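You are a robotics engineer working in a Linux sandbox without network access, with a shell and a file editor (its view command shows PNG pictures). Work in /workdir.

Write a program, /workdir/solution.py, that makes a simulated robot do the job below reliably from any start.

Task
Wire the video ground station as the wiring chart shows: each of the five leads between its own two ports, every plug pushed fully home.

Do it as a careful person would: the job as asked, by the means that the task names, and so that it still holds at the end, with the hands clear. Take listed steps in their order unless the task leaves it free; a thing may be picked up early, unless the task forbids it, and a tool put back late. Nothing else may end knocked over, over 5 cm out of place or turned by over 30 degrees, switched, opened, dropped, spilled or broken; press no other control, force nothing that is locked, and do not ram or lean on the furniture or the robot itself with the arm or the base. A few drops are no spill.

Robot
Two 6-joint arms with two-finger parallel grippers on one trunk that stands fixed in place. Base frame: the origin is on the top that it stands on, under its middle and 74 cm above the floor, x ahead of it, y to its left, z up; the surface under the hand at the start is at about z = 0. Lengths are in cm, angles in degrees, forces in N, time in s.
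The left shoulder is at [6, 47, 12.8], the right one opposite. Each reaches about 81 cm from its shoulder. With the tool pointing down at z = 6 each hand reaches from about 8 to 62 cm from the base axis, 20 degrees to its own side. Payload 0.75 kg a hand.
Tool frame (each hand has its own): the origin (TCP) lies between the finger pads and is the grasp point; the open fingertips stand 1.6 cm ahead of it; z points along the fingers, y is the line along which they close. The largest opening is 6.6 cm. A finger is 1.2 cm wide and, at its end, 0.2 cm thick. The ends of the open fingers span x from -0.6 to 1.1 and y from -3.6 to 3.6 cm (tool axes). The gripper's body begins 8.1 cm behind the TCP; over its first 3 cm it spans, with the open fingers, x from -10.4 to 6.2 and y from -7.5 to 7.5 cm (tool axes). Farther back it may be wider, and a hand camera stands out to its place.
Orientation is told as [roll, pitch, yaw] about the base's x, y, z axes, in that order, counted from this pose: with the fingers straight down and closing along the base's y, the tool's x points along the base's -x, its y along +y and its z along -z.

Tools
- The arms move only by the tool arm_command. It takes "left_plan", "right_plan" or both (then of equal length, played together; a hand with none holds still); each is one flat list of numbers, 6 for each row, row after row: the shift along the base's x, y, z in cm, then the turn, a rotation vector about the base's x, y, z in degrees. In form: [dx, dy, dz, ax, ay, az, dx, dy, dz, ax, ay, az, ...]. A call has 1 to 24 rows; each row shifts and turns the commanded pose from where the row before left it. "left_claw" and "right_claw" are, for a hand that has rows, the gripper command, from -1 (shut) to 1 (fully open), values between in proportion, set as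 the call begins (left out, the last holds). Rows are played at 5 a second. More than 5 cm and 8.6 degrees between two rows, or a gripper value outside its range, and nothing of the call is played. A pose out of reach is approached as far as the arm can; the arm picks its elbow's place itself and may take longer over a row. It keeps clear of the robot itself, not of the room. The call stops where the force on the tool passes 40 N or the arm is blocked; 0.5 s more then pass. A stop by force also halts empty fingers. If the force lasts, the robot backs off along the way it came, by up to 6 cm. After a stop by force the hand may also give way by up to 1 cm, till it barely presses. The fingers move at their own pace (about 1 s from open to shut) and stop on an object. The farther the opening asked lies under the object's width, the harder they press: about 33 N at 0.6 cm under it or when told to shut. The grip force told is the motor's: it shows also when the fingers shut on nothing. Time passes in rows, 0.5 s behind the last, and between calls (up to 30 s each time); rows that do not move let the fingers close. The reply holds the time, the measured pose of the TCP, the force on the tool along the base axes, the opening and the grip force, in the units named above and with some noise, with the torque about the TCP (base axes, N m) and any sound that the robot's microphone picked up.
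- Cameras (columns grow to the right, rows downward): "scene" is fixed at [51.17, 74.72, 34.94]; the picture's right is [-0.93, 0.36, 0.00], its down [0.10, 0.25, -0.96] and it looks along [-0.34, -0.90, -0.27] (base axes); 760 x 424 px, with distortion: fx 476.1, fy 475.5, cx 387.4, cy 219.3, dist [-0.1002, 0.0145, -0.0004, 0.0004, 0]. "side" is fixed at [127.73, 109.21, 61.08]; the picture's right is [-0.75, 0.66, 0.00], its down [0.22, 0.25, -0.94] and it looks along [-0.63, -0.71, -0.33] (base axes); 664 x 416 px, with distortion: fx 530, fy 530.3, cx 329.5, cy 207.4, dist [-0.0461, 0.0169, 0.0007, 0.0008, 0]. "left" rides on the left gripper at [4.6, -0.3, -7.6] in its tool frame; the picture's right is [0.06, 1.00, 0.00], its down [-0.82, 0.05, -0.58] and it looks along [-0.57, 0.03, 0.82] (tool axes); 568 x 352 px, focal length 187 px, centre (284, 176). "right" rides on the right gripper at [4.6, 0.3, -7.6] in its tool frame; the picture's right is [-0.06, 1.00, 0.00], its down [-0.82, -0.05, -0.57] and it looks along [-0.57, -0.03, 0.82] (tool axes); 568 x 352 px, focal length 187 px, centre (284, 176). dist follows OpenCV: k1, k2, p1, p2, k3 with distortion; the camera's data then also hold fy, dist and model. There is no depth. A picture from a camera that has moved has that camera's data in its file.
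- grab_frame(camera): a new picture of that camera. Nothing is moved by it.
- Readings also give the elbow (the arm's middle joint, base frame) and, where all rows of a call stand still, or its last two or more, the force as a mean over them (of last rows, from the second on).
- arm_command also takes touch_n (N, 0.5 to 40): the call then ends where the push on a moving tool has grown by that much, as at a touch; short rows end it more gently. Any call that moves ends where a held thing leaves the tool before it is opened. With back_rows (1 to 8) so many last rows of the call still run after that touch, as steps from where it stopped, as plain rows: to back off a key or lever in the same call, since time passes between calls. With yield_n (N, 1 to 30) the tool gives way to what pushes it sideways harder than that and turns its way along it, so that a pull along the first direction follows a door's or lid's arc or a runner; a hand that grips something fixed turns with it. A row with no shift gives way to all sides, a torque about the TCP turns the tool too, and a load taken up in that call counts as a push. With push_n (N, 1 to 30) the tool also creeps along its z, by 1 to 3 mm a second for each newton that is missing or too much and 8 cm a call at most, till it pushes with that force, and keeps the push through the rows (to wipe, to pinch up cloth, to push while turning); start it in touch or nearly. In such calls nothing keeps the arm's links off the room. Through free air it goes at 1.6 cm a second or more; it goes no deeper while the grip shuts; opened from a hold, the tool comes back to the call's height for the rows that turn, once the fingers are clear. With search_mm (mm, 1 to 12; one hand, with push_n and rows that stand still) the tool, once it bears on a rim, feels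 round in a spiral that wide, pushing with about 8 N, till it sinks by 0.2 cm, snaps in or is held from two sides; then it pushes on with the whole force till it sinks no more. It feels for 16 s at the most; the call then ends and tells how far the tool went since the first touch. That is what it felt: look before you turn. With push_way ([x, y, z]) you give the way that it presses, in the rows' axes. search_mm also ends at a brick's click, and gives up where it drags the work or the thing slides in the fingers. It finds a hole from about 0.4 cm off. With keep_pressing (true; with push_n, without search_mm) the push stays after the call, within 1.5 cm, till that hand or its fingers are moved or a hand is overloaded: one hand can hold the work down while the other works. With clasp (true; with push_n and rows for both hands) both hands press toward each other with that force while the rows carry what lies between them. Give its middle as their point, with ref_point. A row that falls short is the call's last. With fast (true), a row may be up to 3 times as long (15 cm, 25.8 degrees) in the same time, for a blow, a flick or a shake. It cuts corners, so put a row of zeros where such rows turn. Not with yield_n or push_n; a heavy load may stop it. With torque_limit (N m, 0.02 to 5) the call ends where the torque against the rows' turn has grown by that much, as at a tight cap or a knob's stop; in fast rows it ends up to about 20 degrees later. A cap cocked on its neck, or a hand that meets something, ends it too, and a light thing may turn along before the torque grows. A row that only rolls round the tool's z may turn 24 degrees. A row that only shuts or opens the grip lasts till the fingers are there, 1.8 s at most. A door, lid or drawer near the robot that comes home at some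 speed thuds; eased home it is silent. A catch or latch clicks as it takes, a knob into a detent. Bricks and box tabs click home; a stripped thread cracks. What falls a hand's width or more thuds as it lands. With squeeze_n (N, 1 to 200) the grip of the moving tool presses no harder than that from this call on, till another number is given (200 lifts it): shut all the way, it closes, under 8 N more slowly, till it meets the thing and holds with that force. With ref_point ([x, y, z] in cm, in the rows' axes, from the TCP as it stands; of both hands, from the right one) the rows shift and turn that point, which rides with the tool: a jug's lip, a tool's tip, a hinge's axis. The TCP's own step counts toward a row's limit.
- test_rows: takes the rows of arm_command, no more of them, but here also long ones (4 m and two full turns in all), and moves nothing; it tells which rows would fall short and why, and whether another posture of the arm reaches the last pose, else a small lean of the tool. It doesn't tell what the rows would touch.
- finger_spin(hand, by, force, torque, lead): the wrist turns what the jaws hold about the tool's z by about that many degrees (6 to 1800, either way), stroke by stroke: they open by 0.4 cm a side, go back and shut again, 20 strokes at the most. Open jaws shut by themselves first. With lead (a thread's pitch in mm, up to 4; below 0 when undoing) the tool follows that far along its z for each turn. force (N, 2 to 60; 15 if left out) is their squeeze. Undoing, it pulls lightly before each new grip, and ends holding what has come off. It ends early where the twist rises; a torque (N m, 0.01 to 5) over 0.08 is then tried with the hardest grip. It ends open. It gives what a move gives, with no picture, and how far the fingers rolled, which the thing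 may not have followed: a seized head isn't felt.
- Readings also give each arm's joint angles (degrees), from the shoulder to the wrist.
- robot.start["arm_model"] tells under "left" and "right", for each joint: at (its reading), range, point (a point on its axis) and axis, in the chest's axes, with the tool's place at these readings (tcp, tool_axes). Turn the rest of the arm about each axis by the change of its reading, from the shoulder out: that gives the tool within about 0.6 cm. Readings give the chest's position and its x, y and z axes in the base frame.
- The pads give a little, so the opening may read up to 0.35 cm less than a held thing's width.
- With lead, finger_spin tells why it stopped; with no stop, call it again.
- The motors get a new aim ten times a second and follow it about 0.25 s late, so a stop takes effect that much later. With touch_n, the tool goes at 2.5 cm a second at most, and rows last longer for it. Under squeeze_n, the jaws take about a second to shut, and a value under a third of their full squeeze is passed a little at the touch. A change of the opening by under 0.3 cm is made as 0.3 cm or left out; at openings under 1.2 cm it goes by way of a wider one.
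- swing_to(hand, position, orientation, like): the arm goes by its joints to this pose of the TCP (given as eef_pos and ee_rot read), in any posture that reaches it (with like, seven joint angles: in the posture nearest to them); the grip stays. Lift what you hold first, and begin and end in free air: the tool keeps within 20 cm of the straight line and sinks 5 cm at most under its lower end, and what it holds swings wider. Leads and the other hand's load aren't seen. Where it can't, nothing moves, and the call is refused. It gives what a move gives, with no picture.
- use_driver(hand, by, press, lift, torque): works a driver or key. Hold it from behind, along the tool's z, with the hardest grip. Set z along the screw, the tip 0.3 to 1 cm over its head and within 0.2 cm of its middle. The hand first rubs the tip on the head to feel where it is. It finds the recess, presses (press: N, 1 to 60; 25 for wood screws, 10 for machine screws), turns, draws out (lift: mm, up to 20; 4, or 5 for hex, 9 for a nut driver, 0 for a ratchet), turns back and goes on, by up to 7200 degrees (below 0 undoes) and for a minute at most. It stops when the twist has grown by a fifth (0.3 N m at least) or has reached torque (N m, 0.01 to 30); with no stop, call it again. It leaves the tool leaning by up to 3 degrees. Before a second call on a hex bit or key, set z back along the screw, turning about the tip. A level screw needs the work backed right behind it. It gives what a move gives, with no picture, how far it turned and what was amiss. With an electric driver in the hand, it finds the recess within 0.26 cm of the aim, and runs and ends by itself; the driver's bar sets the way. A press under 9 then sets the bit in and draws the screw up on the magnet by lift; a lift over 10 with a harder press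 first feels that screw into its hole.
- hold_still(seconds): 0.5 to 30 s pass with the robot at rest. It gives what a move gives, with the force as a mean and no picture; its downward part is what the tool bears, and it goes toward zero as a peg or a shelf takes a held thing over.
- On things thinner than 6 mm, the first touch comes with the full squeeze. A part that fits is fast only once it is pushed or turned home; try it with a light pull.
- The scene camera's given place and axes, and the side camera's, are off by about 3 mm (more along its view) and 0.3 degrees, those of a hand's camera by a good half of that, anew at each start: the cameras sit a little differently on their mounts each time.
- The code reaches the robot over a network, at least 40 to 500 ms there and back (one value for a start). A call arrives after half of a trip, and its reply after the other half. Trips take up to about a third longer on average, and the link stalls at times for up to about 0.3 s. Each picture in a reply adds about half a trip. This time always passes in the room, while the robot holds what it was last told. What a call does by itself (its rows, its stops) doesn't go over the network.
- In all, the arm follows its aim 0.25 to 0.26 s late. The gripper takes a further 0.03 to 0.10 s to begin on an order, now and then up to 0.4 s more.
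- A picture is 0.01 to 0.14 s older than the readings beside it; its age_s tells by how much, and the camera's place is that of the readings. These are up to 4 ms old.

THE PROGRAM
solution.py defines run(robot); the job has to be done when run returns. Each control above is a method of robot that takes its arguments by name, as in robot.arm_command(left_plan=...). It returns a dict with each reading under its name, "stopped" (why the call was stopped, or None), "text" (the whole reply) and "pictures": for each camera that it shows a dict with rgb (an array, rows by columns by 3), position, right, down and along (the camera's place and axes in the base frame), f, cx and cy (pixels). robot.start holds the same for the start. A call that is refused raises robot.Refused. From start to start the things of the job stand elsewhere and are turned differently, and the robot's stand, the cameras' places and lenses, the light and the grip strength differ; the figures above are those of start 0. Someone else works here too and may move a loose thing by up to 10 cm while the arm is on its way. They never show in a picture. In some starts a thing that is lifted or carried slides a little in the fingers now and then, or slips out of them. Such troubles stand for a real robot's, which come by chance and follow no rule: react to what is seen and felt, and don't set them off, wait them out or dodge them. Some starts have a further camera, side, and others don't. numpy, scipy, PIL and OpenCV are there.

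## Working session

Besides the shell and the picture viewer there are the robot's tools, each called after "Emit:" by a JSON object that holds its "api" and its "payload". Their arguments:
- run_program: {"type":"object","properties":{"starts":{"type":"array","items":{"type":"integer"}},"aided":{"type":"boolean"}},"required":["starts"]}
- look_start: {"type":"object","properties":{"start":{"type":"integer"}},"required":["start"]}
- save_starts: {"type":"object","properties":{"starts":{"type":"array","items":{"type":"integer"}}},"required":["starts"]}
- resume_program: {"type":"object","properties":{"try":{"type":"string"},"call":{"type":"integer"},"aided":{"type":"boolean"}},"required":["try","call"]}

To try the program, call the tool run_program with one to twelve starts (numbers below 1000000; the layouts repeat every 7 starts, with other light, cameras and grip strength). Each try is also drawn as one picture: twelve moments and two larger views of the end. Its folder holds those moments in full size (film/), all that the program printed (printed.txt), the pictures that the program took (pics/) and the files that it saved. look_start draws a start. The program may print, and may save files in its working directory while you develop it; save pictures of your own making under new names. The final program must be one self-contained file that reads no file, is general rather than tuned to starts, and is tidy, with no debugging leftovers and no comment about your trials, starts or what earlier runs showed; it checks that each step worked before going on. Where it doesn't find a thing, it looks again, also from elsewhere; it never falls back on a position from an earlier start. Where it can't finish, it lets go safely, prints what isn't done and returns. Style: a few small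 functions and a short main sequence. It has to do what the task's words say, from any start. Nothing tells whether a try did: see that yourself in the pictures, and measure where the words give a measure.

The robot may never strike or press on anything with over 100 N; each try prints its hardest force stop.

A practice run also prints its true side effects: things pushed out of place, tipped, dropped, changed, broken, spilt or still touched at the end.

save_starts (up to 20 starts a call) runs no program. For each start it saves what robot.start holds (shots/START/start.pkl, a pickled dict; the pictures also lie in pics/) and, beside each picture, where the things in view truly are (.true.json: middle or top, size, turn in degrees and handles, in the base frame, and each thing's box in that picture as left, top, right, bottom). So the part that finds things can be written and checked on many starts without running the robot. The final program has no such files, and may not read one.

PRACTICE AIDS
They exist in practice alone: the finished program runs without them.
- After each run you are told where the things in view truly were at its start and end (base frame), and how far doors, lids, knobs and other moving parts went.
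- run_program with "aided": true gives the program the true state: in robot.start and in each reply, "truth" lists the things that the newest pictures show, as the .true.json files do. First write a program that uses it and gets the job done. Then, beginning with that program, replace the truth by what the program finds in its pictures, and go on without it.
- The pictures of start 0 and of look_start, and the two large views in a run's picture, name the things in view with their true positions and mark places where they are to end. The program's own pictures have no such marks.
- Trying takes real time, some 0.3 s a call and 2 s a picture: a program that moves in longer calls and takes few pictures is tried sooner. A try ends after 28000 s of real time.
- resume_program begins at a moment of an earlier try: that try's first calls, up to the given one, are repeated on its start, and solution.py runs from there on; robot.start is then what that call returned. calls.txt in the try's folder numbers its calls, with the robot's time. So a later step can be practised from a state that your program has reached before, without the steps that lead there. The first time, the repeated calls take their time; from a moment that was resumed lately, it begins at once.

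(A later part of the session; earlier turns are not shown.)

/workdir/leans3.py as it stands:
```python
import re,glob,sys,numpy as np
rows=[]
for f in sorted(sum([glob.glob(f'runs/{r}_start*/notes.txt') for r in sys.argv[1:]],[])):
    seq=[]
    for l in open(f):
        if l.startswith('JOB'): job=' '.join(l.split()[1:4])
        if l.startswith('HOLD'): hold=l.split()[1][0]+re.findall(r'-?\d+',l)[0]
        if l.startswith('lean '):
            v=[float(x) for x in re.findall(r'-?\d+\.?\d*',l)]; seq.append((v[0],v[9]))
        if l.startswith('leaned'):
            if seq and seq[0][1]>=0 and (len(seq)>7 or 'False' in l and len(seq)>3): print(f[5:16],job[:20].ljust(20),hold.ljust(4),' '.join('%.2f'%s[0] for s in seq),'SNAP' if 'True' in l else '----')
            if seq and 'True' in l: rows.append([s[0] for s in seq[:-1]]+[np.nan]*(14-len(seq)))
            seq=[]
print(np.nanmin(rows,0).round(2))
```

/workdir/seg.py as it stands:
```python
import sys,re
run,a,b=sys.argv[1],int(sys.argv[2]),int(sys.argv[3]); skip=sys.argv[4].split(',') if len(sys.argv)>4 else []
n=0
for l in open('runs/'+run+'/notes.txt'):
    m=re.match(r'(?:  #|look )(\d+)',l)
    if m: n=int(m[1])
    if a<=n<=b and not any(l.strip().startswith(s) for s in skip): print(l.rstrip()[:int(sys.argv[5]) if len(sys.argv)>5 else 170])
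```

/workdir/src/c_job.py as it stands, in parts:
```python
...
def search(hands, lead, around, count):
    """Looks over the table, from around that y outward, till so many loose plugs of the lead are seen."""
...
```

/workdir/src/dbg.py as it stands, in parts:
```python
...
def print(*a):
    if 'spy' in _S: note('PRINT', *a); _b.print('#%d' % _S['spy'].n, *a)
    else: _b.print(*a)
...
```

Emit:
{"api": "run_program", "payload": {"starts": [16,19,22,23,26,27,28,29,30,31,32,33], "aided": true}}

```text
start 16: the program ran to its end; ended at 727 s after 584 calls; force stops 0; side effects: none; picture: runs/025_start16/film.png
truly, at the start (base frame, cm): blue lead middle [34.3, -25.0, 0.4]; blue plug middle [26.4, -31.1, 0.6], turned 107.0 degrees; blue plug middle [22.1, -25.6, 0.6], turned 99.0 degrees; red lead middle [33.8, -21.8, 0.3]; red plug middle [22.9, -19.3, 0.6], turned 61.0 degrees; red plug middle [26.0, -13.9, 0.6], turned 60.0 degrees; white lead middle [31.6, 1.0, 0.2]; white plug middle [21.7, -4.1, 0.5], turned 101.0 degrees; white plug middle [20.5, 2.0, 0.5], turned 101.0 degrees; yellow lead middle [29.2, 14.7, 0.3]; yellow plug middle [19.0, 9.7, 0.6], turned 100.0 degrees; yellow plug middle [17.9, 15.8, 0.6], turned 100.0 degrees; green lead middle [30.0, 33.0, 0.3]; green plug middle [22.1, 25.2, 0.6], turned 118.0 degrees; green plug middle [19.1, 30.7, 0.6], turned 118.0 degrees
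truly, at the end (base frame, cm): blue lead middle [24.3, -17.5, 1.8]; blue plug middle [14.0, -23.9, 3.6], turned 90.0 degrees; blue plug middle [14.0, -12.1, 3.6], turned 90.0 degrees; red lead middle [23.7, -8.9, 2.0]; red plug middle [13.9, -18.9, 3.6], turned 90.0 degrees; red plug middle [13.9, 1.2, 3.6], turned 90.0 degrees; white lead middle [24.3, -1.3, 1.7]; white plug middle [14.0, -7.7, 3.6], turned 90.0 degrees; white plug middle [14.0, 5.4, 3.6], turned 90.0 degrees; yellow lead middle [23.9, 5.4, 1.9]; yellow plug middle [13.7, -3.6, 3.6], turned 90.0 degrees; yellow plug middle [13.7, 14.5, 3.6], turned 90.0 degrees; green lead middle [24.3, 16.1, 1.8]; green plug middle [13.9, 9.6, 3.6], turned 91.0 degrees; green plug middle [13.9, 22.9, 3.6], turned 90.0 degrees
#220 blue lead, recorder OUT: the plug needs another hold
#301 blue lead, monitor VIDEO: the plug needs another hold
#362 blue lead, monitor VIDEO: the plug has shifted in the fingers
#584 All five leads are wired.

start 19: the program ran to its end; ended at 621 s after 491 calls; force stops 0; side effects: none; picture: runs/025_start19/film.png
truly, at the start (base frame, cm): blue lead middle [36.5, -25.1, 0.2]; blue plug middle [25.8, -28.2, 0.6], turned 90.0 degrees; blue plug middle [25.8, -22.0, 0.6], turned 90.0 degrees; red lead middle [34.7, -11.9, 0.4]; red plug middle [25.0, -17.6, 0.6], turned 108.0 degrees; red plug middle [23.7, -12.0, 0.7], turned 104.0 degrees; white lead middle [27.9, -4.7, 0.2]; white plug middle [17.0, -2.8, 0.5], turned 63.0 degrees; white plug middle [19.6, 2.9, 0.5], turned 63.0 degrees; yellow lead middle [34.3, 13.8, 0.3]; yellow plug middle [23.8, 9.4, 0.6], turned 96.0 degrees; yellow plug middle [23.1, 15.6, 0.6], turned 96.0 degrees; green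 lead middle [29.4, 29.6, 0.3]; green plug middle [19.0, 25.6, 0.6], turned 94.0 degrees; green plug middle [18.5, 31.8, 0.6], turned 94.0 degrees
truly, at the end (base frame, cm): blue lead middle [24.4, -17.8, 1.8]; blue plug middle [13.9, -23.9, 3.6], turned 90.0 degrees; blue plug middle [14.0, -12.1, 3.6], turned 90.0 degrees; red lead middle [23.7, -8.9, 1.9]; red plug middle [13.9, -18.9, 3.6], turned 90.0 degrees; red plug middle [13.9, 1.2, 3.6], turned 90.0 degrees; white lead middle [24.3, -1.3, 1.7]; white plug middle [14.0, -7.7, 3.6], turned 90.0 degrees; white plug middle [14.0, 5.4, 3.6], turned 90.0 degrees; yellow lead middle [23.9, 5.3, 1.9]; yellow plug middle [13.7, -3.6, 3.6], turned 90.0 degrees; yellow plug middle [13.7, 14.5, 3.6], turned 90.0 degrees; green lead middle [24.3, 16.2, 1.8]; green plug middle [13.9, 9.6, 3.6], turned 91.0 degrees; green plug middle [13.9, 22.9, 3.6], turned 90.0 degrees
#265 blue lead, monitor VIDEO: the plug needs another hold
#491 All five leads are wired.

start 22: the program ran to its end; ended at 606 s after 473 calls; force stops 0; side effects: none; picture: runs/025_start22/film.png
truly, at the start (base frame, cm): blue lead middle [32.2, -22.7, 0.4]; blue plug middle [22.5, -29.2, 0.6], turned 109.0 degrees; blue plug middle [21.7, -22.9, 0.6], turned 111.0 degrees; red lead middle [29.5, -14.7, 0.3]; red plug middle [19.9, -18.1, 0.7], turned 90.0 degrees; red plug middle [17.7, -12.7, 0.6], turned 94.0 degrees; white lead middle [30.7, -2.3, 0.2]; white plug middle [20.8, -7.3, 0.5], turned 100.0 degrees; white plug middle [19.7, -1.2, 0.5], turned 100.0 degrees; yellow lead middle [30.4, 13.5, 0.3]; yellow plug middle [20.5, 8.5, 0.6], turned 106.0 degrees; yellow plug middle [18.8, 14.4, 0.6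], turned 106.0 degrees; green lead middle [36.6, 22.4, 0.2]; green plug middle [26.6, 17.4, 0.6], turned 100.0 degrees; green plug middle [25.5, 23.5, 0.6], turned 100.0 degrees
truly, at the end (base frame, cm): blue lead middle [23.8, -16.3, 1.9]; blue plug middle [14.0, -23.9, 3.6], turned 90.0 degrees; blue plug middle [14.0, -12.1, 3.6], turned 90.0 degrees; red lead middle [22.9, -7.8, 1.6]; red plug middle [13.9, -18.9, 3.6], turned 90.0 degrees; red plug middle [13.9, 1.2, 3.6], turned 90.0 degrees; white lead middle [24.3, -1.1, 1.7]; white plug middle [14.0, -7.7, 3.6], turned 90.0 degrees; white plug middle [14.0, 5.4, 3.6], turned 90.0 degrees; yellow lead middle [23.9, 4.8, 2.0]; yellow plug middle [13.7, -3.6, 3.6], turned 90.0 degrees; yellow plug middle [13.7, 14.5, 3.6], turned 90.0 degrees; green lead middle [24.3, 16.1, 1.7]; green plug middle [13.9, 9.6, 3.5], turned 90.0 degrees; green plug middle [13.9, 22.9, 3.6], turned 90.0 degrees
#250 blue lead, monitor VIDEO: the plug needs another hold
#473 All five leads are wired.

start 23: the program ran to its end; ended at 739 s after 533 calls; force stops 1, the hardest at 40 N; side effects: none; picture: runs/025_start23/film.png
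truly, at the start (base frame, cm): blue lead middle [34.3, -25.0, 0.4]; blue plug middle [26.4, -31.1, 0.6], turned 107.0 degrees; blue plug middle [22.1, -25.6, 0.6], turned 99.0 degrees; red lead middle [33.8, -21.8, 0.3]; red plug middle [22.9, -19.3, 0.6], turned 61.0 degrees; red plug middle [26.0, -13.9, 0.6], turned 60.0 degrees; white lead middle [31.6, 1.0, 0.2]; white plug middle [21.7, -4.1, 0.5], turned 101.0 degrees; white plug middle [20.5, 2.0, 0.5], turned 101.0 degrees; yellow lead middle [29.2, 14.7, 0.3]; yellow plug middle [19.0, 9.7, 0.6], turned 100.0 degrees; yellow plug middle [17.9, 15.8, 0.6], turned 100.0 degrees; green lead middle [30.0, 33.0, 0.3]; green plug middle [22.1, 25.2, 0.6], turned 118.0 degrees; green plug middle [19.1, 30.7, 0.6], turned 118.0 degrees
truly, at the end (base frame, cm): blue lead middle [24.3, -17.4, 1.8]; blue plug middle [14.0, -23.9, 3.6], turned 90.0 degrees; blue plug middle [14.0, -12.1, 3.6], turned 90.0 degrees; red lead middle [23.7, -8.9, 2.0]; red plug middle [13.9, -18.9, 3.6], turned 90.0 degrees; red plug middle [13.9, 1.2, 3.6], turned 90.0 degrees; white lead middle [24.3, -1.3, 1.6]; white plug middle [14.0, -7.7, 3.6], turned 90.0 degrees; white plug middle [14.0, 5.4, 3.5], turned 90.0 degrees; yellow lead middle [23.9, 5.4, 1.9]; yellow plug middle [13.7, -3.6, 3.6], turned 90.0 degrees; yellow plug middle [13.7, 14.5, 3.6], turned 90.0 degrees; green lead middle [24.3, 16.1, 1.8]; green plug middle [13.9, 9.6, 3.6], turned 89.0 degrees; green plug middle [13.9, 22.9, 3.6], turned 90.0 degrees
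#228 blue lead, recorder OUT: the plug needs another hold
#314 blue lead, monitor VIDEO: the plug needs another hold
#533 All five leads are wired.

start 26: the program ran to its end; ended at 708 s after 535 calls; force stops 0; side effects: none; picture: runs/025_start26/film.png
truly, at the start (base frame, cm): blue lead middle [36.5, -25.1, 0.2]; blue plug middle [25.8, -28.2, 0.6], turned 90.0 degrees; blue plug middle [25.8, -22.0, 0.6], turned 90.0 degrees; red lead middle [34.7, -11.9, 0.4]; red plug middle [25.0, -17.6, 0.6], turned 108.0 degrees; red plug middle [23.7, -12.0, 0.7], turned 104.0 degrees; white lead middle [27.9, -4.7, 0.2]; white plug middle [17.0, -2.8, 0.5], turned 63.0 degrees; white plug middle [19.6, 2.9, 0.5], turned 63.0 degrees; yellow lead middle [34.3, 13.8, 0.3]; yellow plug middle [23.8, 9.4, 0.6], turned 96.0 degrees; yellow plug middle [23.1, 15.6, 0.6], turned 96.0 degrees; green lead middle [29.4, 29.6, 0.3]; green plug middle [19.0, 25.6, 0.6], turned 94.0 degrees; green plug middle [18.5, 31.8, 0.6], turned 94.0 degrees
truly, at the end (base frame, cm): blue lead middle [24.4, -17.8, 1.8]; blue plug middle [13.9, -23.9, 3.6], turned 90.0 degrees; blue plug middle [14.0, -12.1, 3.6], turned 90.0 degrees; red lead middle [23.7, -8.9, 1.9]; red plug middle [14.0, -18.9, 3.6], turned 90.0 degrees; red plug middle [13.9, 1.2, 3.6], turned 90.0 degrees; white lead middle [24.3, -1.3, 1.7]; white plug middle [14.0, -7.7, 3.6], turned 90.0 degrees; white plug middle [14.0, 5.4, 3.6], turned 90.0 degrees; yellow lead middle [23.9, 5.4, 1.9]; yellow plug middle [13.7, -3.6, 3.6], turned 90.0 degrees; yellow plug middle [13.7, 14.5, 3.6], turned 90.0 degrees; green lead middle [24.3, 16.2, 1.8]; green plug middle [13.9, 9.6,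 3.6], turned 91.0 degrees; green plug middle [13.9, 22.9, 3.6], turned 90.0 degrees
#181 red lead, monitor 12 V: the plug needs another hold
#301 blue lead, monitor VIDEO: the plug needs another hold
#535 All five leads are wired.

start 27: the program ran to its end; ended at 804 s after 492 calls; force stops 0; side effects: none; picture: runs/025_start27/film.png
truly, at the start (base frame, cm): blue lead middle [30.1, -25.7, 0.3]; blue plug middle [19.8, -29.7, 0.6], turned 96.0 degrees; blue plug middle [19.1, -23.5, 0.6], turned 93.0 degrees; red lead middle [28.1, -16.5, 0.3]; red plug middle [17.2, -19.3, 0.6], turned 87.0 degrees; red plug middle [17.6, -13.1, 0.6], turned 87.0 degrees; white lead middle [28.0, 0.0, 0.3]; white plug middle [16.9, -3.1, 0.5], turned 91.0 degrees; white plug middle [17.8, 3.2, 0.5], turned 91.0 degrees; yellow lead middle [31.3, 8.8, 0.4]; yellow plug middle [20.1, 10.2, 0.6], turned 66.0 degrees; yellow plug middle [22.3, 15.9, 0.6], turned 67.0 degrees; green lead middle [33.3, 22.6, 0.3]; green plug middle [22.2, 21.3, 0.6], turned 80.0 degrees; green plug middle [23.2, 27.4, 0.6], turned 80.0 degrees
truly, at the end (base frame, cm): blue lead middle [24.4, -18.0, 1.9]; blue plug middle [14.0, -23.9, 3.7], turned 90.0 degrees; blue plug middle [13.9, -12.1, 3.6], turned 90.0 degrees; red lead middle [23.6, -9.1, 1.7]; red plug middle [13.9, -18.9, 3.6], turned 90.0 degrees; red plug middle [13.9, 1.2, 3.6], turned 90.0 degrees; white lead middle [22.6, -3.8, 2.1]; white plug middle [14.0, -7.7, 3.6], turned 90.0 degrees; white plug middle [14.0, 5.4, 3.6], turned 89.0 degrees; yellow lead middle [23.8, 4.6, 2.1]; yellow plug middle [13.7, -3.6, 3.6], turned 90.0 degrees; yellow plug middle [13.7, 14.5, 3.6], turned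 90.0 degrees; green lead middle [24.3, 16.1, 1.8]; green plug middle [13.9, 9.6, 3.6], turned 90.0 degrees; green plug middle [13.9, 22.9, 3.6], turned 90.0 degrees
#191 red lead, monitor 12 V: the plug needs another hold
#492 All five leads are wired.

start 28: the program ran to its end; ended at 703 s after 550 calls; force stops 0; side effects: none; picture: runs/025_start28/film.png
truly, at the start (base frame, cm): blue lead middle [30.3, -34.7, 0.3]; blue plug middle [19.2, -34.2, 0.6], turned 71.0 degrees; blue plug middle [21.2, -28.3, 0.6], turned 71.0 degrees; red lead middle [41.6, -6.5, -0.1]; red plug middle [30.6, -8.9, 0.7], turned 85.0 degrees; red plug middle [31.5, -0.6, 1.0], turned 74.0 degrees; white lead middle [33.2, -4.2, 0.2]; white plug middle [22.2, -4.8, 0.5], turned 78.0 degrees; white plug middle [23.4, 1.2, 0.5], turned 75.0 degrees; yellow lead middle [31.0, 12.8, 0.3]; yellow plug middle [20.1, 9.4, 0.6], turned 92.0 degrees; yellow plug middle [20.0, 15.6, 0.6], turned 92.0 degrees; green lead middle [38.6, 25.2, 0.2]; green plug middle [29.5, 18.8, 0.6], turned 109.0 degrees; green plug middle [27.5, 24.7, 0.6], turned 109.0 degrees
truly, at the end (base frame, cm): blue lead middle [24.4, -17.9, 1.8]; blue plug middle [13.9, -23.9, 3.6], turned 90.0 degrees; blue plug middle [14.0, -12.1, 3.6], turned 90.0 degrees; red lead middle [23.7, -8.9, 1.9]; red plug middle [13.9, -18.9, 3.6], turned 90.0 degrees; red plug middle [13.9, 1.2, 3.6], turned 90.0 degrees; white lead middle [24.3, -1.2, 1.7]; white plug middle [14.0, -7.7, 3.6], turned 90.0 degrees; white plug middle [14.0, 5.4, 3.6], turned 90.0 degrees; yellow lead middle [23.9, 5.3, 1.9]; yellow plug middle [13.7, -3.6, 3.6], turned 90.0 degrees; yellow plug middle [13.7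, 14.5, 3.6], turned 90.0 degrees; green lead middle [24.3, 16.1, 1.8]; green plug middle [13.9, 9.6, 3.6], turned 90.0 degrees; green plug middle [13.9, 22.9, 3.6], turned 90.0 degrees
#175 red lead, hub 12 V: the fingers did not close on the plug alone
#487 green lead, receiver 9 V: the plug needs another hold
#550 All five leads are wired.

start 29: the program ran to its end; ended at 663 s after 501 calls; force stops 0; side effects: none; picture: runs/025_start29/film.png
truly, at the start (base frame, cm): blue lead middle [32.2, -22.7, 0.4]; blue plug middle [22.5, -29.2, 0.6], turned 109.0 degrees; blue plug middle [21.8, -22.9, 0.6], turned 111.0 degrees; red lead middle [29.5, -14.7, 0.3]; red plug middle [19.9, -18.0, 0.7], turned 90.0 degrees; red plug middle [17.7, -12.7, 0.6], turned 94.0 degrees; white lead middle [30.7, -2.3, 0.2]; white plug middle [20.8, -7.3, 0.5], turned 100.0 degrees; white plug middle [19.7, -1.2, 0.5], turned 100.0 degrees; yellow lead middle [30.4, 13.5, 0.3]; yellow plug middle [20.5, 8.5, 0.6], turned 106.0 degrees; yellow plug middle [18.8, 14.4, 0.6], turned 106.0 degrees; green lead middle [36.6, 22.4, 0.2]; green plug middle [26.6, 17.4, 0.6], turned 100.0 degrees; green plug middle [25.5, 23.5, 0.6], turned 100.0 degrees
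truly, at the end (base frame, cm): blue lead middle [23.8, -16.4, 2.0]; blue plug middle [14.0, -23.9, 3.6], turned 90.0 degrees; blue plug middle [14.0, -12.1, 3.6], turned 90.0 degrees; red lead middle [23.0, -7.8, 1.6]; red plug middle [13.9, -18.9, 3.6], turned 90.0 degrees; red plug middle [13.9, 1.2, 3.6], turned 90.0 degrees; white lead middle [24.3, -1.0, 1.7]; white plug middle [14.0, -7.7, 3.6], turned 90.0 degrees; white plug middle [13.9, 5.4, 3.6], turned 90.0 degrees; yellow lead middle [23.9, 4.8, 2.0]; yellow plug middle [13.7, -3.6, 3.6], turned 90.0 degrees; yellow plug middle [13.7, 14.5, 3.6], turned 90.0 degrees; green lead middle [24.3, 16.1, 1.8]; green plug middle [13.9, 9.6, 3.6], turned 89.0 degrees; green plug middle [13.9, 22.9, 3.6], turned 91.0 degrees
#258 blue lead, monitor VIDEO: the plug needs another hold
#501 All five leads are wired.

start 30: the program ran to its end; ended at 806 s after 534 calls; force stops 0; side effects: none; picture: runs/025_start30/film.png
truly, at the start (base frame, cm): blue lead middle [34.3, -25.0, 0.4]; blue plug middle [26.4, -31.1, 0.6], turned 107.0 degrees; blue plug middle [22.1, -25.6, 0.6], turned 99.0 degrees; red lead middle [33.8, -21.8, 0.3]; red plug middle [22.9, -19.3, 0.6], turned 61.0 degrees; red plug middle [26.0, -13.9, 0.6], turned 60.0 degrees; white lead middle [31.6, 1.0, 0.2]; white plug middle [21.7, -4.1, 0.5], turned 101.0 degrees; white plug middle [20.5, 2.0, 0.5], turned 101.0 degrees; yellow lead middle [29.2, 14.7, 0.3]; yellow plug middle [19.0, 9.7, 0.6], turned 100.0 degrees; yellow plug middle [17.9, 15.8, 0.6], turned 100.0 degrees; green lead middle [30.0, 33.0, 0.3]; green plug middle [22.1, 25.2, 0.6], turned 118.0 degrees; green plug middle [19.1, 30.7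, 0.6], turned 118.0 degrees
truly, at the end (base frame, cm): blue lead middle [24.3, -17.5, 1.8]; blue plug middle [14.0, -23.9, 3.6], turned 90.0 degrees; blue plug middle [14.0, -12.1, 3.6], turned 90.0 degrees; red lead middle [23.7, -8.9, 2.0]; red plug middle [14.0, -18.9, 3.6], turned 90.0 degrees; red plug middle [13.9, 1.2, 3.6], turned 90.0 degrees; white lead middle [24.3, -1.2, 1.7]; white plug middle [14.0, -7.7, 3.6], turned 90.0 degrees; white plug middle [13.9, 5.4, 3.6], turned 90.0 degrees; yellow lead middle [23.9, 5.3, 1.9]; yellow plug middle [13.7, -3.6, 3.6], turned 90.0 degrees; yellow plug middle [13.7, 14.5, 3.6], turned 90.0 degrees; green lead middle [24.3, 16.1, 1.8]; green plug middle [13.9, 9.6, 3.6], turned 89.0 degrees; green plug middle [13.9, 22.9, 3.7], turned 90.0 degrees
#227 blue lead, recorder OUT: the plug needs another hold
#309 blue lead, monitor VIDEO: the plug needs another hold
#534 All five leads are wired.

start 31: the program ran to its end; ended at 678 s after 474 calls; force stops 0; side effects: none; picture: runs/025_start31/film.png
truly, at the start (base frame, cm): blue lead middle [27.0, -32.2, 0.3]; blue plug middle [16.2, -34.5, 0.6], turned 86.0 degrees; blue plug middle [16.6, -28.3, 0.6], turned 86.0 degrees; red lead middle [28.6, -11.8, 0.3]; red plug middle [19.6, -17.4, 0.6], turned 114.0 degrees; red plug middle [17.1, -11.8, 0.6], turned 114.0 degrees; white lead middle [33.9, -3.2, 0.2]; white plug middle [23.4, -7.1, 0.5], turned 94.0 degrees; white plug middle [23.0, -0.9, 0.5], turned 94.0 degrees; yellow lead middle [31.4, 8.1, 0.3]; yellow plug middle [20.1, 7.8, 0.6], turned 76.0 degrees; yellow plug middle [21.6, 13.8, 0.6], turned 76.0 degrees; green lead middle [31.3, 25.9, 0.3]; green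 plug middle [22.8, 18.6, 0.6], turned 114.0 degrees; green plug middle [20.2, 24.3, 0.6], turned 114.0 degrees
truly, at the end (base frame, cm): blue lead middle [24.4, -17.9, 1.8]; blue plug middle [14.0, -23.9, 3.6], turned 90.0 degrees; blue plug middle [14.0, -12.1, 3.5], turned 90.0 degrees; red lead middle [23.6, -9.5, 1.9]; red plug middle [13.9, -18.9, 3.6], turned 91.0 degrees; red plug middle [13.9, 1.2, 3.6], turned 90.0 degrees; white lead middle [24.3, -1.0, 1.7]; white plug middle [14.0, -7.7, 3.6], turned 90.0 degrees; white plug middle [14.0, 5.4, 3.6], turned 90.0 degrees; yellow lead middle [23.9, 5.4, 1.9]; yellow plug middle [13.7, -3.6, 3.6], turned 90.0 degrees; yellow plug middle [13.7, 14.5, 3.6], turned 90.0 degrees; green lead middle [24.3, 16.1, 1.7]; green plug middle [13.9, 9.6, 3.5], turned 90.0 degrees; green plug middle [13.9, 22.9, 3.6], turned 90.0 degrees
#474 All five leads are wired.

start 32: the program ran to its end; ended at 713 s after 486 calls; force stops 0; side effects: none; picture: runs/025_start32/film.png
truly, at the start (base frame, cm): blue lead middle [28.8, -26.5, 0.3]; blue plug middle [17.7, -27.3, 0.6], turned 78.0 degrees; blue plug middle [18.9, -21.3, 0.6], turned 78.0 degrees; red lead middle [35.3, -11.0, 0.3]; red plug middle [26.9, -18.3, 0.6], turned 114.0 degrees; red plug middle [24.3, -12.6, 0.6], turned 114.0 degrees; white lead middle [31.7, 2.5, 0.2]; white plug middle [24.1, -5.6, 0.5], turned 121.0 degrees; white plug middle [21.0, -0.3, 0.5], turned 121.0 degrees; yellow lead middle [34.2, 13.9, 0.3]; yellow plug middle [25.2, 6.9, 0.6], turned 112.0 degrees; yellow plug middle [22.9, 12.7, 0.6], turned 112.0 degrees; green lead middle [27.9, 26.7, 0.3]; green plug middle [16.9, 25.3, 0.6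], turned 81.0 degrees; green plug middle [17.8, 31.4, 0.6], turned 81.0 degrees
truly, at the end (base frame, cm): blue lead middle [24.4, -17.9, 1.8]; blue plug middle [14.0, -23.9, 3.6], turned 90.0 degrees; blue plug middle [13.9, -12.1, 3.6], turned 90.0 degrees; red lead middle [23.7, -8.9, 1.9]; red plug middle [13.9, -18.9, 3.6], turned 90.0 degrees; red plug middle [13.9, 1.2, 3.6], turned 90.0 degrees; white lead middle [24.3, -1.0, 1.7]; white plug middle [14.0, -7.7, 3.6], turned 90.0 degrees; white plug middle [14.0, 5.4, 3.6], turned 90.0 degrees; yellow lead middle [23.9, 5.3, 1.9]; yellow plug middle [13.7, -3.6, 3.6], turned 90.0 degrees; yellow plug middle [13.7, 14.5, 3.6], turned 90.0 degrees; green lead middle [24.3, 16.1, 1.7]; green plug middle [13.9, 9.6, 3.6], turned 90.0 degrees; green plug middle [13.9, 22.9, 3.5], turned 91.0 degrees
#189 red lead, monitor 12 V: the plug needs another hold
#486 All five leads are wired.

start 33: the program ran to its end; ended at 888 s after 575 calls; force stops 0; side effects: none; picture: runs/025_start33/film.png
truly, at the start (base frame, cm): blue lead middle [36.5, -25.1, 0.2]; blue plug middle [25.8, -28.2, 0.6], turned 90.0 degrees; blue plug middle [25.8, -22.0, 0.6], turned 90.0 degrees; red lead middle [34.7, -11.9, 0.4]; red plug middle [25.0, -17.6, 0.6], turned 108.0 degrees; red plug middle [23.7, -12.0, 0.7], turned 104.0 degrees; white lead middle [27.9, -4.7, 0.2]; white plug middle [17.0, -2.7, 0.5], turned 63.0 degrees; white plug middle [19.6, 2.9, 0.5], turned 63.0 degrees; yellow lead middle [34.3, 13.8, 0.3]; yellow plug middle [23.8, 9.4, 0.6], turned 96.0 degrees; yellow plug middle [23.1, 15.6, 0.6], turned 96.0 degrees; green lead middle [29.4, 29.6, 0.3]; green plug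 middle [19.0, 25.6, 0.6], turned 95.0 degrees; green plug middle [18.5, 31.8, 0.6], turned 95.0 degrees
truly, at the end (base frame, cm): blue lead middle [24.4, -17.9, 1.9]; blue plug middle [14.0, -23.9, 3.7], turned 90.0 degrees; blue plug middle [14.0, -12.1, 3.6], turned 90.0 degrees; red lead middle [23.7, -8.8, 1.9]; red plug middle [13.9, -18.9, 3.6], turned 90.0 degrees; red plug middle [13.9, 1.2, 3.6], turned 90.0 degrees; white lead middle [24.3, -1.2, 1.7]; white plug middle [14.0, -7.7, 3.6], turned 90.0 degrees; white plug middle [13.9, 5.4, 3.6], turned 90.0 degrees; yellow lead middle [23.9, 5.3, 1.9]; yellow plug middle [13.7, -3.6, 3.6], turned 90.0 degrees; yellow plug middle [13.7, 14.5, 3.6], turned 90.0 degrees; green lead middle [24.3, 16.2, 1.8]; green plug middle [13.9, 9.6, 3.6], turned 90.0 degrees; green plug middle [13.9, 22.9, 3.7], turned 90.0 degrees
#207 red lead, monitor 12 V: the plug needs another hold
#330 blue lead, monitor VIDEO: the plug needs another hold
#575 All five leads are wired.
```

```bash
cd /workdir; python leans3.py 025 | cut -c1-150; grep -h -o "heard[^]]*" runs/025_start*/notes.txt | sort | uniq -c; grep -c "^leaned" runs/025_start*/notes.txt; grep -h "^HOLD" runs/025_start*/notes.txt | sort | uniq -c; grep -H "stopped\|REFUSED" runs/025_start*/notes.txt | cut -c1-260 | head -30
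```

```text
025_start16 blue monitor VIDEO   r0   0.31 0.48 0.53 0.52 0.52 0.51 0.57 0.58 0.62 0.68 0.70 0.70 1.45 ----
025_start19 white recorder 5     r0   0.03 0.20 0.26 0.27 0.32 0.34 0.38 0.42 0.48 0.46 0.50 0.73 SNAP
025_start23 white hub 5          l0   0.03 0.23 0.28 0.29 0.30 0.31 0.31 0.32 0.41 0.60 0.65 0.73 0.99 SNAP
025_start27 white hub 5          l0   0.03 0.22 0.28 0.30 0.30 0.31 0.43 0.49 0.54 0.98 SNAP
025_start27 blue monitor VIDEO   r0   0.13 0.24 0.39 0.50 0.52 0.57 0.63 0.66 0.67 0.71 0.72 1.13 SNAP
025_start28 blue recorder OUT    r0   0.14 0.27 0.39 0.49 0.51 0.53 0.54 1.17 SNAP
025_start29 white recorder 5     r0   0.00 0.16 0.25 0.27 0.28 0.39 0.44 0.47 0.46 0.92 SNAP
025_start29 yellow recorder IN   l0   0.21 0.40 0.77 0.87 0.90 0.99 1.01 1.42 SNAP
025_start30 white recorder 5     r0   0.05 0.10 0.26 0.40 0.46 0.53 0.74 0.95 SNAP
025_start30 white hub 5          l0   0.07 0.22 0.28 0.32 0.32 0.33 0.40 0.44 0.45 0.46 0.46 0.49 0.97 SNAP
025_start30 yellow receiver VIDE l15  0.15 0.21 0.84 0.95 1.03 1.05 1.08 1.48 SNAP
025_start31 white hub 5          l0   0.03 0.09 0.29 0.30 0.31 0.30 0.43 0.95 SNAP
025_start32 white recorder 5     r0   0.03 0.22 0.28 0.30 0.31 0.33 0.42 1.00 SNAP
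025_start33 white hub 5          l0   0.06 0.24 0.31 0.32 0.34 0.35 0.36 0.38 0.42 0.54 0.55 0.57 0.55 ----
025_start33 yellow receiver VIDE l15  0.16 0.37 0.69 0.74 0.79 0.85 0.88 0.89 0.91 0.90 0.92 1.38 SNAP
[-0.01  0.05  0.19  0.26  0.28  0.3   0.31  0.32  0.41  0.46  0.46  0.49
   nan]
    118 heard: snap'
      2 heard: snap', 'stopped in row 2 (left hand): the arm was blocked; the commanded pose is now the measured one'
runs/025_start16/notes.txt:12
runs/025_start19/notes.txt:10
runs/025_start22/notes.txt:10
runs/025_start23/notes.txt:10
runs/025_start26/notes.txt:10
runs/025_start27/notes.txt:10
runs/025_start28/notes.txt:12
runs/025_start29/notes.txt:12
runs/025_start30/notes.txt:10
runs/025_start31/notes.txt:12
runs/025_start32/notes.txt:10
runs/025_start33/notes.txt:12
     43 HOLD left Hold(swerve=0, tilt=30) True
     16 HOLD left Hold(swerve=15, tilt=30) True
      1 HOLD left Hold(swerve=30, tilt=30) False
     10 HOLD right Hold(swerve=-15, tilt=30) True
     15 HOLD right Hold(swerve=-30, tilt=30) False
     53 HOLD right Hold(swerve=0, tilt=30) True
runs/025_start16/notes.txt:  #153 t=209 r 4x [ 0.3   0.03 -1.32  0.26 -0.46 -0.6 ] p=[21.98, -21.35, 2.82] r=[1.6, -31.2, -149.1] F=[0.6, 1.3, -2.2] o=2.41 w=-163.2 ["stopped in row 4 (right hand): the force on the tool changed by as much as was asked; the com
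runs/025_start23/notes.txt:  #108 t=161 l 2x [-4.16  0.25 -0.55  1.34  1.62 -4.41] p=[14.15, 5.3, 5.08] r=[1.6, -30.4, 179.3] F=[-2.0, 2.0, -1.8] o=1.65 w=-125.4 ['heard: snap', 'stopped in row 2 (left hand): the arm was blocked; the commanded pose is now the 
runs/025_start23/notes.txt:leaned [ 0.99 -0.05 -0.07] [-2.   2.  -1.8] 35.00 True stopped in row 2 (left hand): the arm was blocked; the commanded pose is now the measured one
runs/025_start23/notes.txt:  #302 t=418 r 2x [0. 0. 0. 0. 0. 0.] p=[26.99, -28.9, 2.09] r=[1.2, -30.8, -152.9] F=[-2.0, -1.6, -0.8] o=1.97 w=-171.7 ['stopped in row 1 (right hand): the force on the tool passed its limit at 40 N (the readings are from after the
runs/025_start30/notes.txt:  #107 t=174 l 2x [-4.11  0.21 -0.56  1.35  1.64 -4.43] p=[14.14, 5.3, 5.2] r=[1.4, -30.1, 179.5] F=[-2.8, 3.1, -1.1] o=1.64 w=-124.9 ['heard: snap', 'stopped in row 2 (left hand): the arm was blocked; the commanded pose is now the m
runs/025_start30/notes.txt:leaned [ 0.97 -0.02  0.03] [-2.8  3.1 -1.1] 35.00 True stopped in row 2 (left hand): the arm was blocked; the commanded pose is now the measured one
runs/025_start33/notes.txt:  #111 t=189 l 2x [-4.06  0.23 -0.55  1.33  1.62 -4.39] p=[14.57, 5.46, 4.84] r=[0.2, -30.8, -178.6] F=[2.1, -2.6, 2.7] o=1.65 w=-124.2 ['stopped in row 2 (left hand): the arm was blocked; the commanded pose is now the measured one']
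runs/025_start33/notes.txt:leaned [ 0.55 -0.02  0.01] [ 2.1 -2.6  2.7] 35.00 False stopped in row 2 (left hand): the arm was blocked; the commanded pose is now the measured one/workdir/leans3.py:14: RuntimeWarning: All-NaN axis encountered
  print(np.nanmin(rows,0).round(2))
```

View /workdir/runs/025_start23/film.png

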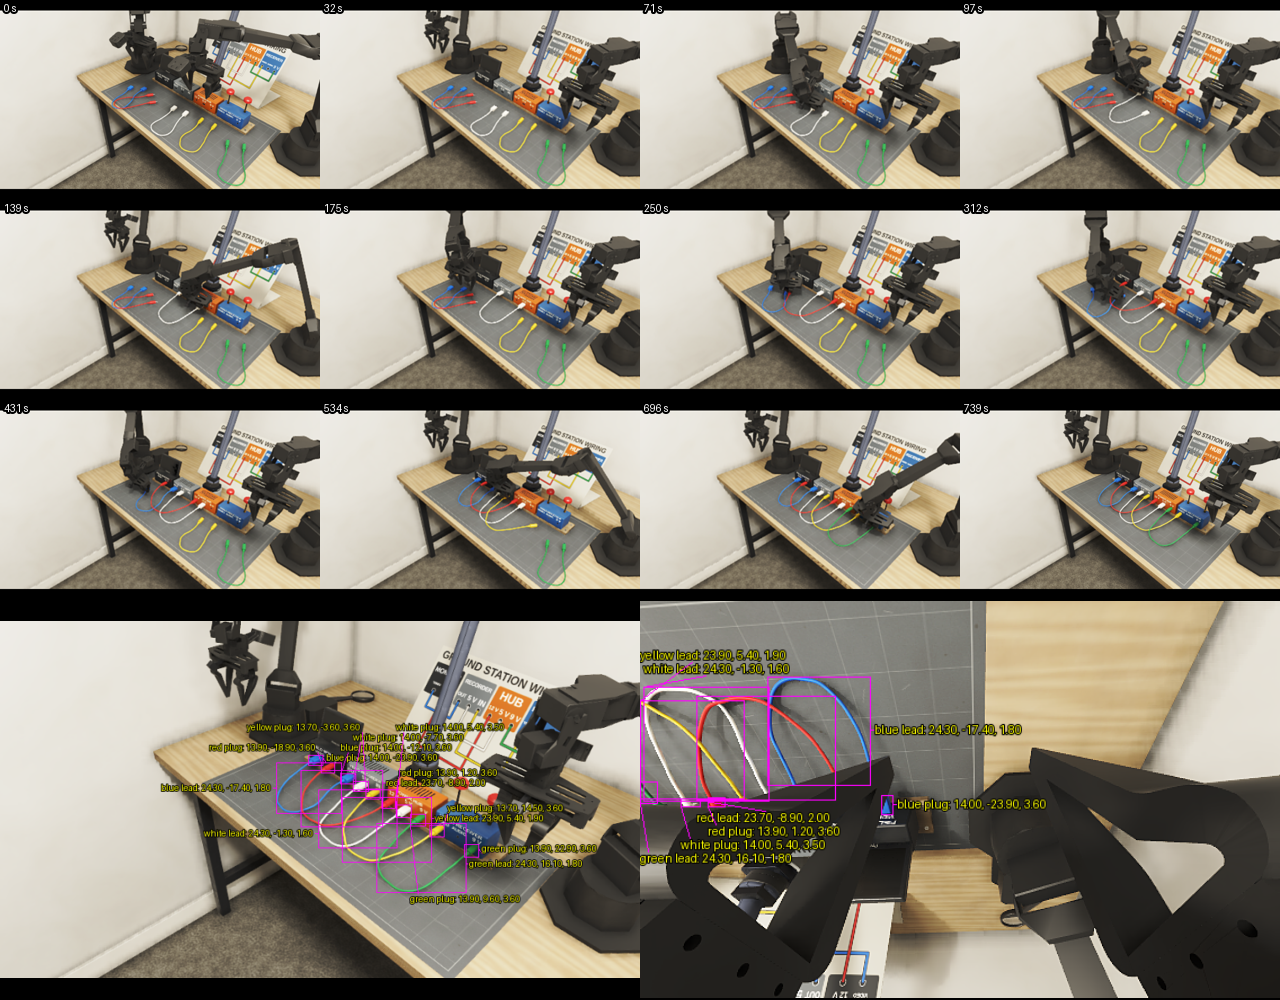

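```bash
cd /workdir && python seg.py 025_start23 292 306 'cand,test' 230; echo; python seg.py 025_start33 96 135 'cand,test,  #,#,miss' 200; echo;  python seg.py 025_start16 318 364 'cand,test,  #,#,miss' 200
```

```text
look 292 (1104, 1688) tcp [ 26.97 -28.74   3.81] twist [ 1.59 -0.66 -0.67] off [-0.07  0.34 -0.23]
refit 0.99 [ 26.78 -28.7    0.69] hd 236.5 pitch 0.1 TRUE d=[ 0.02 -0.05  0.09] yaw 236.0 pitch 0
  #293 t=409 r 4x [ 0.01  0.09 -1.36  0.19 -0.01  0.14] p=[27.31, -28.79, 2.78] r=[1.5, -30.9, -153.3] F=[0.2, -0.6, 2.4] o=4.06 w=-171.4
  #294 t=410 r 1x [-0.13 -0.1  -0.13  0.    0.    0.  ] p=[27.28, -28.84, 2.68] r=[1.4, -30.8, -153.2] F=[2.2, 0.8, 2.8] o=4.06 w=-171.5
  #295 t=411 r 1x [-0.12 -0.08 -0.13  0.    0.    0.  ] p=[27.11, -28.89, 2.55] r=[1.4, -30.9, -153.2] F=[2.6, 1.8, 2.5] o=4.06 w=-171.5
  #296 t=412 r 1x [-0.03 -0.05 -0.13  0.    0.    0.  ] p=[27.1, -28.92, 2.42] r=[1.4, -30.8, -153.2] F=[2.4, 0.6, 2.8] o=4.06 w=-171.5
  #297 t=413 r 1x [-0.03 -0.04 -0.13  0.    0.    0.  ] p=[27.09, -28.9, 2.36] r=[1.4, -30.7, -153.1] F=[2.0, 0.3, 2.6] o=4.06 w=-171.5
  #298 t=414 r 1x [ 0.    0.   -0.13  0.    0.    0.  ] p=[27.11, -28.9, 2.18] r=[1.4, -30.6, -153.1] F=[1.3, 0.6, 3.2] o=4.06 w=-171.5
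  #299 t=415 r 1x [ 0.    0.   -0.13  0.    0.    0.  ] p=[27.04, -28.97, 2.08] r=[1.3, -30.6, -153.0] F=[3.0, 1.2, 6.1] o=4.06 w=-171.7
  #300 t=416 r 1x [ 0.    0.   -0.13  0.    0.    0.  ] p=[27.04, -28.97, 2.08] r=[1.3, -30.6, -152.9] F=[3.0, 1.0, 8.9] o=4.05 w=-171.8
  #301 t=416 r 1x [0.  0.  0.1 0.  0.  0. ] p=[27.04, -28.97, 2.08] r=[1.2, -30.6, -152.9] F=[3.6, 0.8, 9.4] o=4.05 w=-171.8
bottom [-0.01  0.02 -0.1   0.39 -0.6   0.1 ]
  #302 t=418 r 2x [0. 0. 0. 0. 0. 0.] p=[26.99, -28.9, 2.09] r=[1.2, -30.8, -152.9] F=[-2.0, -1.6, -0.8] o=1.97 w=-171.7 ['stopped in row 1 (right hand): the force on the tool passed its limit at 40 N (the readings are from after 
look 303 (937, 1498) tcp [ 26.91 -28.57   1.86] twist [ 1.63 -0.82 -0.69] off [-0.08  0.33 -0.23]
refit 0.87 [ 26.67 -28.86   0.7 ] hd 208.9 pitch 0.2 TRUE d=[ 0.02 -0.02  0.1 ] yaw 209.0 pitch 0
held [ 26.56 -28.9    0.61] hd 208.9 pitch -0.5 TRUE d=[-0.09 -0.06  0.01] yaw 209.0 pitch 0
  #304 t=419 r 1x [1.5 0.  0.5 0.  0.  0. ] p=[28.28, -28.88, 2.62] r=[1.1, -30.8, -153.0] F=[-4.8, -3.9, 0.5] o=1.97 w=-172.5
  #305 t=422 r 12x [ -6.04   4.6    1.97   0.04  -0.53 -28.74] p=[22.75, -24.19, 4.87] r=[1.3, -29.5, 178.2] F=[2.0, 0.7, 2.2] o=1.97 w=-146.6
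  #306 t=424 r 6x [-0.51 -0.09 -1.98 -0.46  0.09 -0.02] p=[22.22, -24.27, 2.93] r=[1.9, -29.8, 177.9] F=[0.6, 0.1, 3.0] o=1.97 w=-147.2

look 97 (1088, 1886) tcp [16.19  5.52  4.92] twist [ 0.24 -1.13 -0.99] off [ 0.59 -0.08  0.08]
find_tip [0.9  0.89 0.9  0.9  0.89] [-0.03  0.04  0.04] [-0.19  0.    0.65] [15.84  5.79  3.62] hd 180.2 pitch -0.2 TRUE d=[-0.08 -0.    0.02] yaw 181.0 pitch 0
lean [0.06 0.07 0.01] [0.23 0.14 0.02] [ 4.9 -7.7 -2.4] [ 0.  0. -0.]
lean [ 0.24  0.01 -0.02] [-0.02  0.24  0.27] [ 8.7 -6.3 -1.7] [ 5.   1.  -1.5]
lean [ 0.31 -0.01 -0.03] [-0.03  0.23  0.17] [12.3 -4.3 -2.5] [10.  2. -3.]
lean [ 0.32 -0.02 -0.05] [0.06 0.24 0.02] [17.2 -5.2 -1.3] [14.   2.8 -4.2]
lean [ 0.34 -0.02 -0.07] [0.06 0.34 0.02] [19.7 -3.3 -2.6] [17.   3.4 -5.1]
lean [ 0.35 -0.03 -0.08] [-0.03  0.33  0.07] [23.1 -2.  -2.6] [20.  4. -6.]
lean [ 0.36 -0.03 -0.08] [ 0.22  0.33 -0.38] [16.  20.5 -2.4] [21. 18. -6.]
lean [ 0.38 -0.02 -0.08] [ 0.22  0.33 -0.38] [17.1 -0.1 -6.7] [21.  4. -6.]
lean [ 0.42 -0.01 -0.1 ] [ 0.39  0.43 -0.68] [18.6 15.6  5.6] [ 21.  18. -11.]
lean [ 0.54 -0.01 -0.1 ] [ 0.14  0.33 -0.33] [18.7 -0.7  2.4] [ 21.   4. -11.]
lean [ 0.55 -0.01 -0.1 ] [ 0.38  0.33 -0.88] [18.5 16.6 -2.4] [21. 18. -2.]
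lean [ 0.57 -0.01 -0.09] [ 0.05  0.33 -0.38] [20.2 -4.5 -6.9] [21.  4. -2.]
lean [ 0.55 -0.02  0.01] [-0.21  0.13 -0.43] [ 2.1 -2.6  2.7] [ 35.   7. -10.]
leaned [ 0.55 -0.02  0.01] [ 2.1 -2.6  2.7] 35.00 False stopped in row 2 (left hand): the arm was blocked; the commanded pose is now the measured one
lean [ 0.54 -0.01  0.02] [ 0.05  0.13 -0.58] [-0.1 -2.9  5.1] [-3  0  0]
lean [-1.01 -0.28 -0.11] [-0.19  0.83  1.37] [-1.7  4.2  0.8] [-6  0  0]
leaned [-1.01 -0.28 -0.11] [-1.7  4.2  0.8] -6 False None
look 115 (1275, 2066) tcp [16.79  5.66  4.75] twist [ 0.24 -1.06 -0.93] off [ 0.59 -0.07  0.06]
find_tip [0.89 0.89 0.89 0.89 0.89] [-0.06  0.03  0.03] [-0.13  0.09  0.18] [16.46  5.93  3.45] hd 181.5 pitch 1.0 TRUE d=[-0.05 -0.06  0.05] yaw 182.0 pitch 1
look 119 (1084, 1915) tcp [16.25  5.4   4.89] twist [ 0.26 -1.18 -0.92] off [ 0.59 -0.06  0.07]
find_tip [0.89 0.88 0.89 0.89 0.88] [-0.05  0.03  0.03] [-0.14  0.05  0.36] [15.91  5.68  3.58] hd 180.1 pitch 0.1 TRUE d=[-0.1  -0.01 -0.02] yaw 181.0 pitch 0
lean [ 0.03  0.   -0.03] [0.47 0.2  0.34] [ 5.  -7.9 -0.3] [ 0.  0. -0.]
lean [ 0.27 -0.   -0.03] [0.21 0.29 0.59] [ 6.7 -3.6 -3.3] [ 5.   1.  -1.5]
lean [ 0.31 -0.02 -0.05] [0.12 0.29 0.44] [10.8 -0.1 -4.8] [10.  2. -3.]
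lean [ 0.52 -0.04 -0.06] [0.04 0.19 0.29] [16.8 -7.  -0.9] [14.   2.8 -4.2]
lean [ 0.57 -0.04 -0.08] [0.12 0.29 0.44] [20.3 -7.3 -0.6] [17.   3.4 -5.1]
lean [ 0.98 -0.05 -0.08] [ 0.11  0.19 -0.36] [22.8 -7.2 -0.2] [20.  4. -6.]
leaned [ 0.98 -0.05 -0.08] [22.8 -7.2 -0.2] 20.00 True None
look 130 (1132, 1990) tcp [16.29  5.44  8.61] twist [ 0.21 -1.24 -0.79] off [ 0.66 -0.07  0.11]
at_port hub 5 V 1.00 [0.01 0.01 0.03] [14.47  5.65  3.63] hd 179.9 pitch -0.7 TRUE d=[ 0.05 -0.04  0.03] yaw 180.0 pitch 0
look 133 (1883, 3311) tcp [ 22.06 -14.51  11.84] twist [ 4.68  0.53 -6.3 ] off [-0.69  1.49  0.02]
JOB red hub 12 V [ 24.63 -11.99   0.66] hd 196.2 pitch 0.1 TRUE d=[-0.04 -0.08  0.06] yaw 196.0 pitch 0
look 135 (1246, 2198) tcp [ 24.47 -12.06   6.8 ] twist [ 4.44  0.03 -6.53] off [-0.59  1.34 -0.12]
refit 0.96 [ 24.64 -12.     0.68] hd 196.4 pitch -0.5 TRUE d=[-0.03 -0.1   0.08] yaw 196.0 pitch 0
HOLD right Hold(swerve=0, tilt=30) True

bottom [ 0.08 -0.02  0.02  0.06 -0.25 -0.06]
look 324 (875, 1781) tcp [ 21.4  -24.35   1.95] twist [ 1.45 -0.33 -0.72] off [-0.07  0.38 -0.09]
refit 0.83 [ 21.18 -24.71   0.63] hd 206.2 pitch -0.1 TRUE d=[-0.06 -0.02  0.03] yaw 206.0 pitch 0
held [ 21.15 -24.72   0.6 ] hd 206.3 pitch -0.2 TRUE d=[-0.09 -0.04  0.  ] yaw 206.0 pitch 0
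look 326 (1415, 2933) tcp [ 18.56 -23.94   5.21] twist [ 1.37 -0.58 -0.86] off [0.17 0.36 0.01]
find_tip [0.9 0.9 0.9 0.9 0.9] [ 0.02 -0.    0.  ] [-0.06 -0.38 -0.03] [ 18.17 -24.16   3.86] hd 179.8 pitch -0.4 TRUE d=[-0.06 -0.   -0.04] yaw 180.0 pitch 0
look 330 (1142, 2560) tcp [ 16.03 -23.97   4.95] twist [ 1.33 -0.56 -0.87] off [0.13 0.36 0.01]
find_tip [0.8  0.8  0.8  0.81 0.8 ] [ 0.   -0.01  0.01] [-0.1 -0.3 -0.2] [ 15.64 -24.2    3.6 ] hd 179.7 pitch -0.2 TRUE d=[-0.09 -0.04  0.  ] yaw 179.0 pitch 0
lean [0.31 0.14 0.  ] [ 0.17 -0.41 -0.05] [ 4.6  5.  -1.4] [ 0. -0. -0.]
lean [0.48 0.1  0.02] [ 0.01 -0.21 -0.15] [ 9.6  4.6 -3.1] [ 5.  -1.  -1.5]
lean [0.53 0.1  0.02] [-0.16  0.   -0.26] [17.5  6.1 -1.5] [10. -2. -3.]
lean [0.52 0.11 0.03] [-0.24  0.01 -0.11] [19.8  3.7 -1. ] [14.  -2.8 -4.2]
lean [0.52 0.11 0.03] [-0.24  0.01 -0.11] [22.7  3.5 -0.4] [17.  -3.4 -5.1]
lean [0.51 0.13 0.03] [-0.24  0.01 -0.11] [27.2  5.2 -3.4] [20. -4. -6.]
lean [0.57 0.1  0.01] [-0.32  0.11  0.04] [ 27.  -12.3   3.7] [ 21. -18.  -6.]
lean [0.58 0.12 0.03] [-0.32  0.02  0.15] [25.7  0.4 -4.6] [21. -4. -6.]
lean [0.62 0.11 0.02] [-0.15  0.11  0.04] [ 23.6 -14.3   5.4] [ 21. -18. -11.]
lean [0.68 0.1  0.05] [-0.06  0.1  -0.01] [24.   0.5 -0.1] [ 21.  -4. -11.]
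lean [0.7  0.1  0.05] [-0.06  0.1  -0.01] [ 23.7 -16.3  -0.3] [ 21. -18.  -2.]
lean [0.7  0.1  0.05] [-0.06  0.1  -0.01] [25.6  1.9 -2.5] [21. -4. -2.]
lean [1.45 0.2  0.15] [ 0.01 -0.77  1.56] [35.5 -2.1  8.6] [ 35.  -7. -10.]
leaned [1.45 0.2  0.15] [35.5 -2.1  8.6] 35.00 False None
lean [1.42 0.09 0.18] [-0.24 -0.56  1.31] [ 2.4  8.1 -0.8] [-3  0  0]
lean [0.91 0.28 0.1 ] [-0.41 -0.17  0.9 ] [ 3.   4.2 -1.3] [-6  0  0]
lean [0.6  0.42 0.06] [-0.41  0.03  0.5 ] [ 2.5  3.1 -1.9] [-9  0  0]
lean [0.28 0.41 0.02] [-0.63  1.03  0.33] [ 2.1  2.2 -2.3] [-12   0   0]
lean [-0.02  0.42 -0.01] [-0.71  1.22 -0.42] [ 0.2  1.2 -1.1] [-15   0   0]
leaned [-0.02  0.42 -0.01] [ 0.2  1.2 -1.1] -15 False None
look 352 (1066, 2405) tcp [ 15.72 -24.82   5.1 ] twist [ 1.31 -0.52 -0.86] off [0.13 0.38 0.03]
find_tip [0.45 0.45 0.47 0.4  0.5 ] [-0.51 -0.06 -0.65] [-0.   -0.97 -1.61] [ 15.37 -25.03   3.74] hd 180.0 pitch 1.2 TRUE d=[-1.17 -0.07  0.74] yaw 179.0 pitch -13
PRINT blue lead, monitor VIDEO: the plug has shifted in the fingers
look 364 (1004, 2274) tcp [ 16.1  -24.19   8.64] twist [ 1.39 -0.4  -0.72] off [0.05 0.41 0.07]
at_port monitor VIDEO 0.00 [0. 0. 0.] [ 14.07 -24.2    3.61] hd 180.0 pitch -0.0 TRUE d=[-8.06  0.26  3.01] yaw 206.0 pitch 0
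```

```bash
cd /workdir && for f in runs/02[345]_start*/notes.txt; do awk -v f=$f '/^HOLD/{h=$0} /^JOB/{j=$2} /passed its limit/ && /^  #/{print substr(f,6,11), j, h, substr($0,1,70)}' $f; done; python - <<'E'
import glob,re,numpy as np
rows=[]
for f in sorted(glob.glob('runs/02[345]_start*/notes.txt')):
    L=open(f).read().split('\n')
    for i,l in enumerate(L):
        if l.startswith('HOLD'): sw=abs(int(re.search(r'swerve=(-?\d+)',l)[1]))
        if l.startswith('bottom'):
            g=lambda s:(eval(re.search(r'p=(\[.*?\])',s)[1])[2],eval(re.search(r'F=(\[.*?\])',s)[1])[2],float(re.search(r'o=([\d.]+)',s)[1]))
            a,b=g(L[i-1]),g(L[i+1]); rows.append((sw,b[0]-a[0],a[1],b[1],a[2]-b[2],float(re.findall(r'-?\d+\.?\d*',l)[2])))
R=np.array(rows); np.set_printoptions(precision=2,suppress=True)
for s in (0,15,30): r=R[R[:,0]==s]; print(s,len(r),'dz,Fbefore,Fafter,dopen,bottom',r[:,1:].mean(0),'max',r[:,1:].max(0))
E
```

```text
024_start19 blue HOLD right Hold(swerve=-30, tilt=30) True   #291 t=367 r 2x [-1.62 -0.02 -0.12 -0.82  1.74  1.88] p=[14.27, -25.
024_start22 blue HOLD right Hold(swerve=-30, tilt=30) True   #259 t=337 r 2x [-1.82 -0.21 -0.17 -1.14  1.91  2.08] p=[13.66, -24.
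024_start23 green HOLD left Hold(swerve=15, tilt=30) True   #579 t=779 l 2x [-1.31  0.5  -0.06  1.06  1.49 -1.7 ] p=[5.92, 27.46
025_start23 blue HOLD right Hold(swerve=-30, tilt=30) False   #302 t=418 r 2x [0. 0. 0. 0. 0. 0.] p=[26.99, -28.9, 2.09] r=[1.2, -
0 257 dz,Fbefore,Fafter,dopen,bottom [-0.01  7.6   7.53  1.24 -0.06] max [ 0.31 14.   17.5   2.44  0.9 ]
15 57 dz,Fbefore,Fafter,dopen,bottom [-0.02  6.69  6.37  1.72 -0.13] max [ 0.02 12.3  12.2   1.77  0.17]
30 29 dz,Fbefore,Fafter,dopen,bottom [-0.01  7.09  6.41  2.1  -0.15] max [ 0.09 12.9  13.6   2.24  0.07]
```

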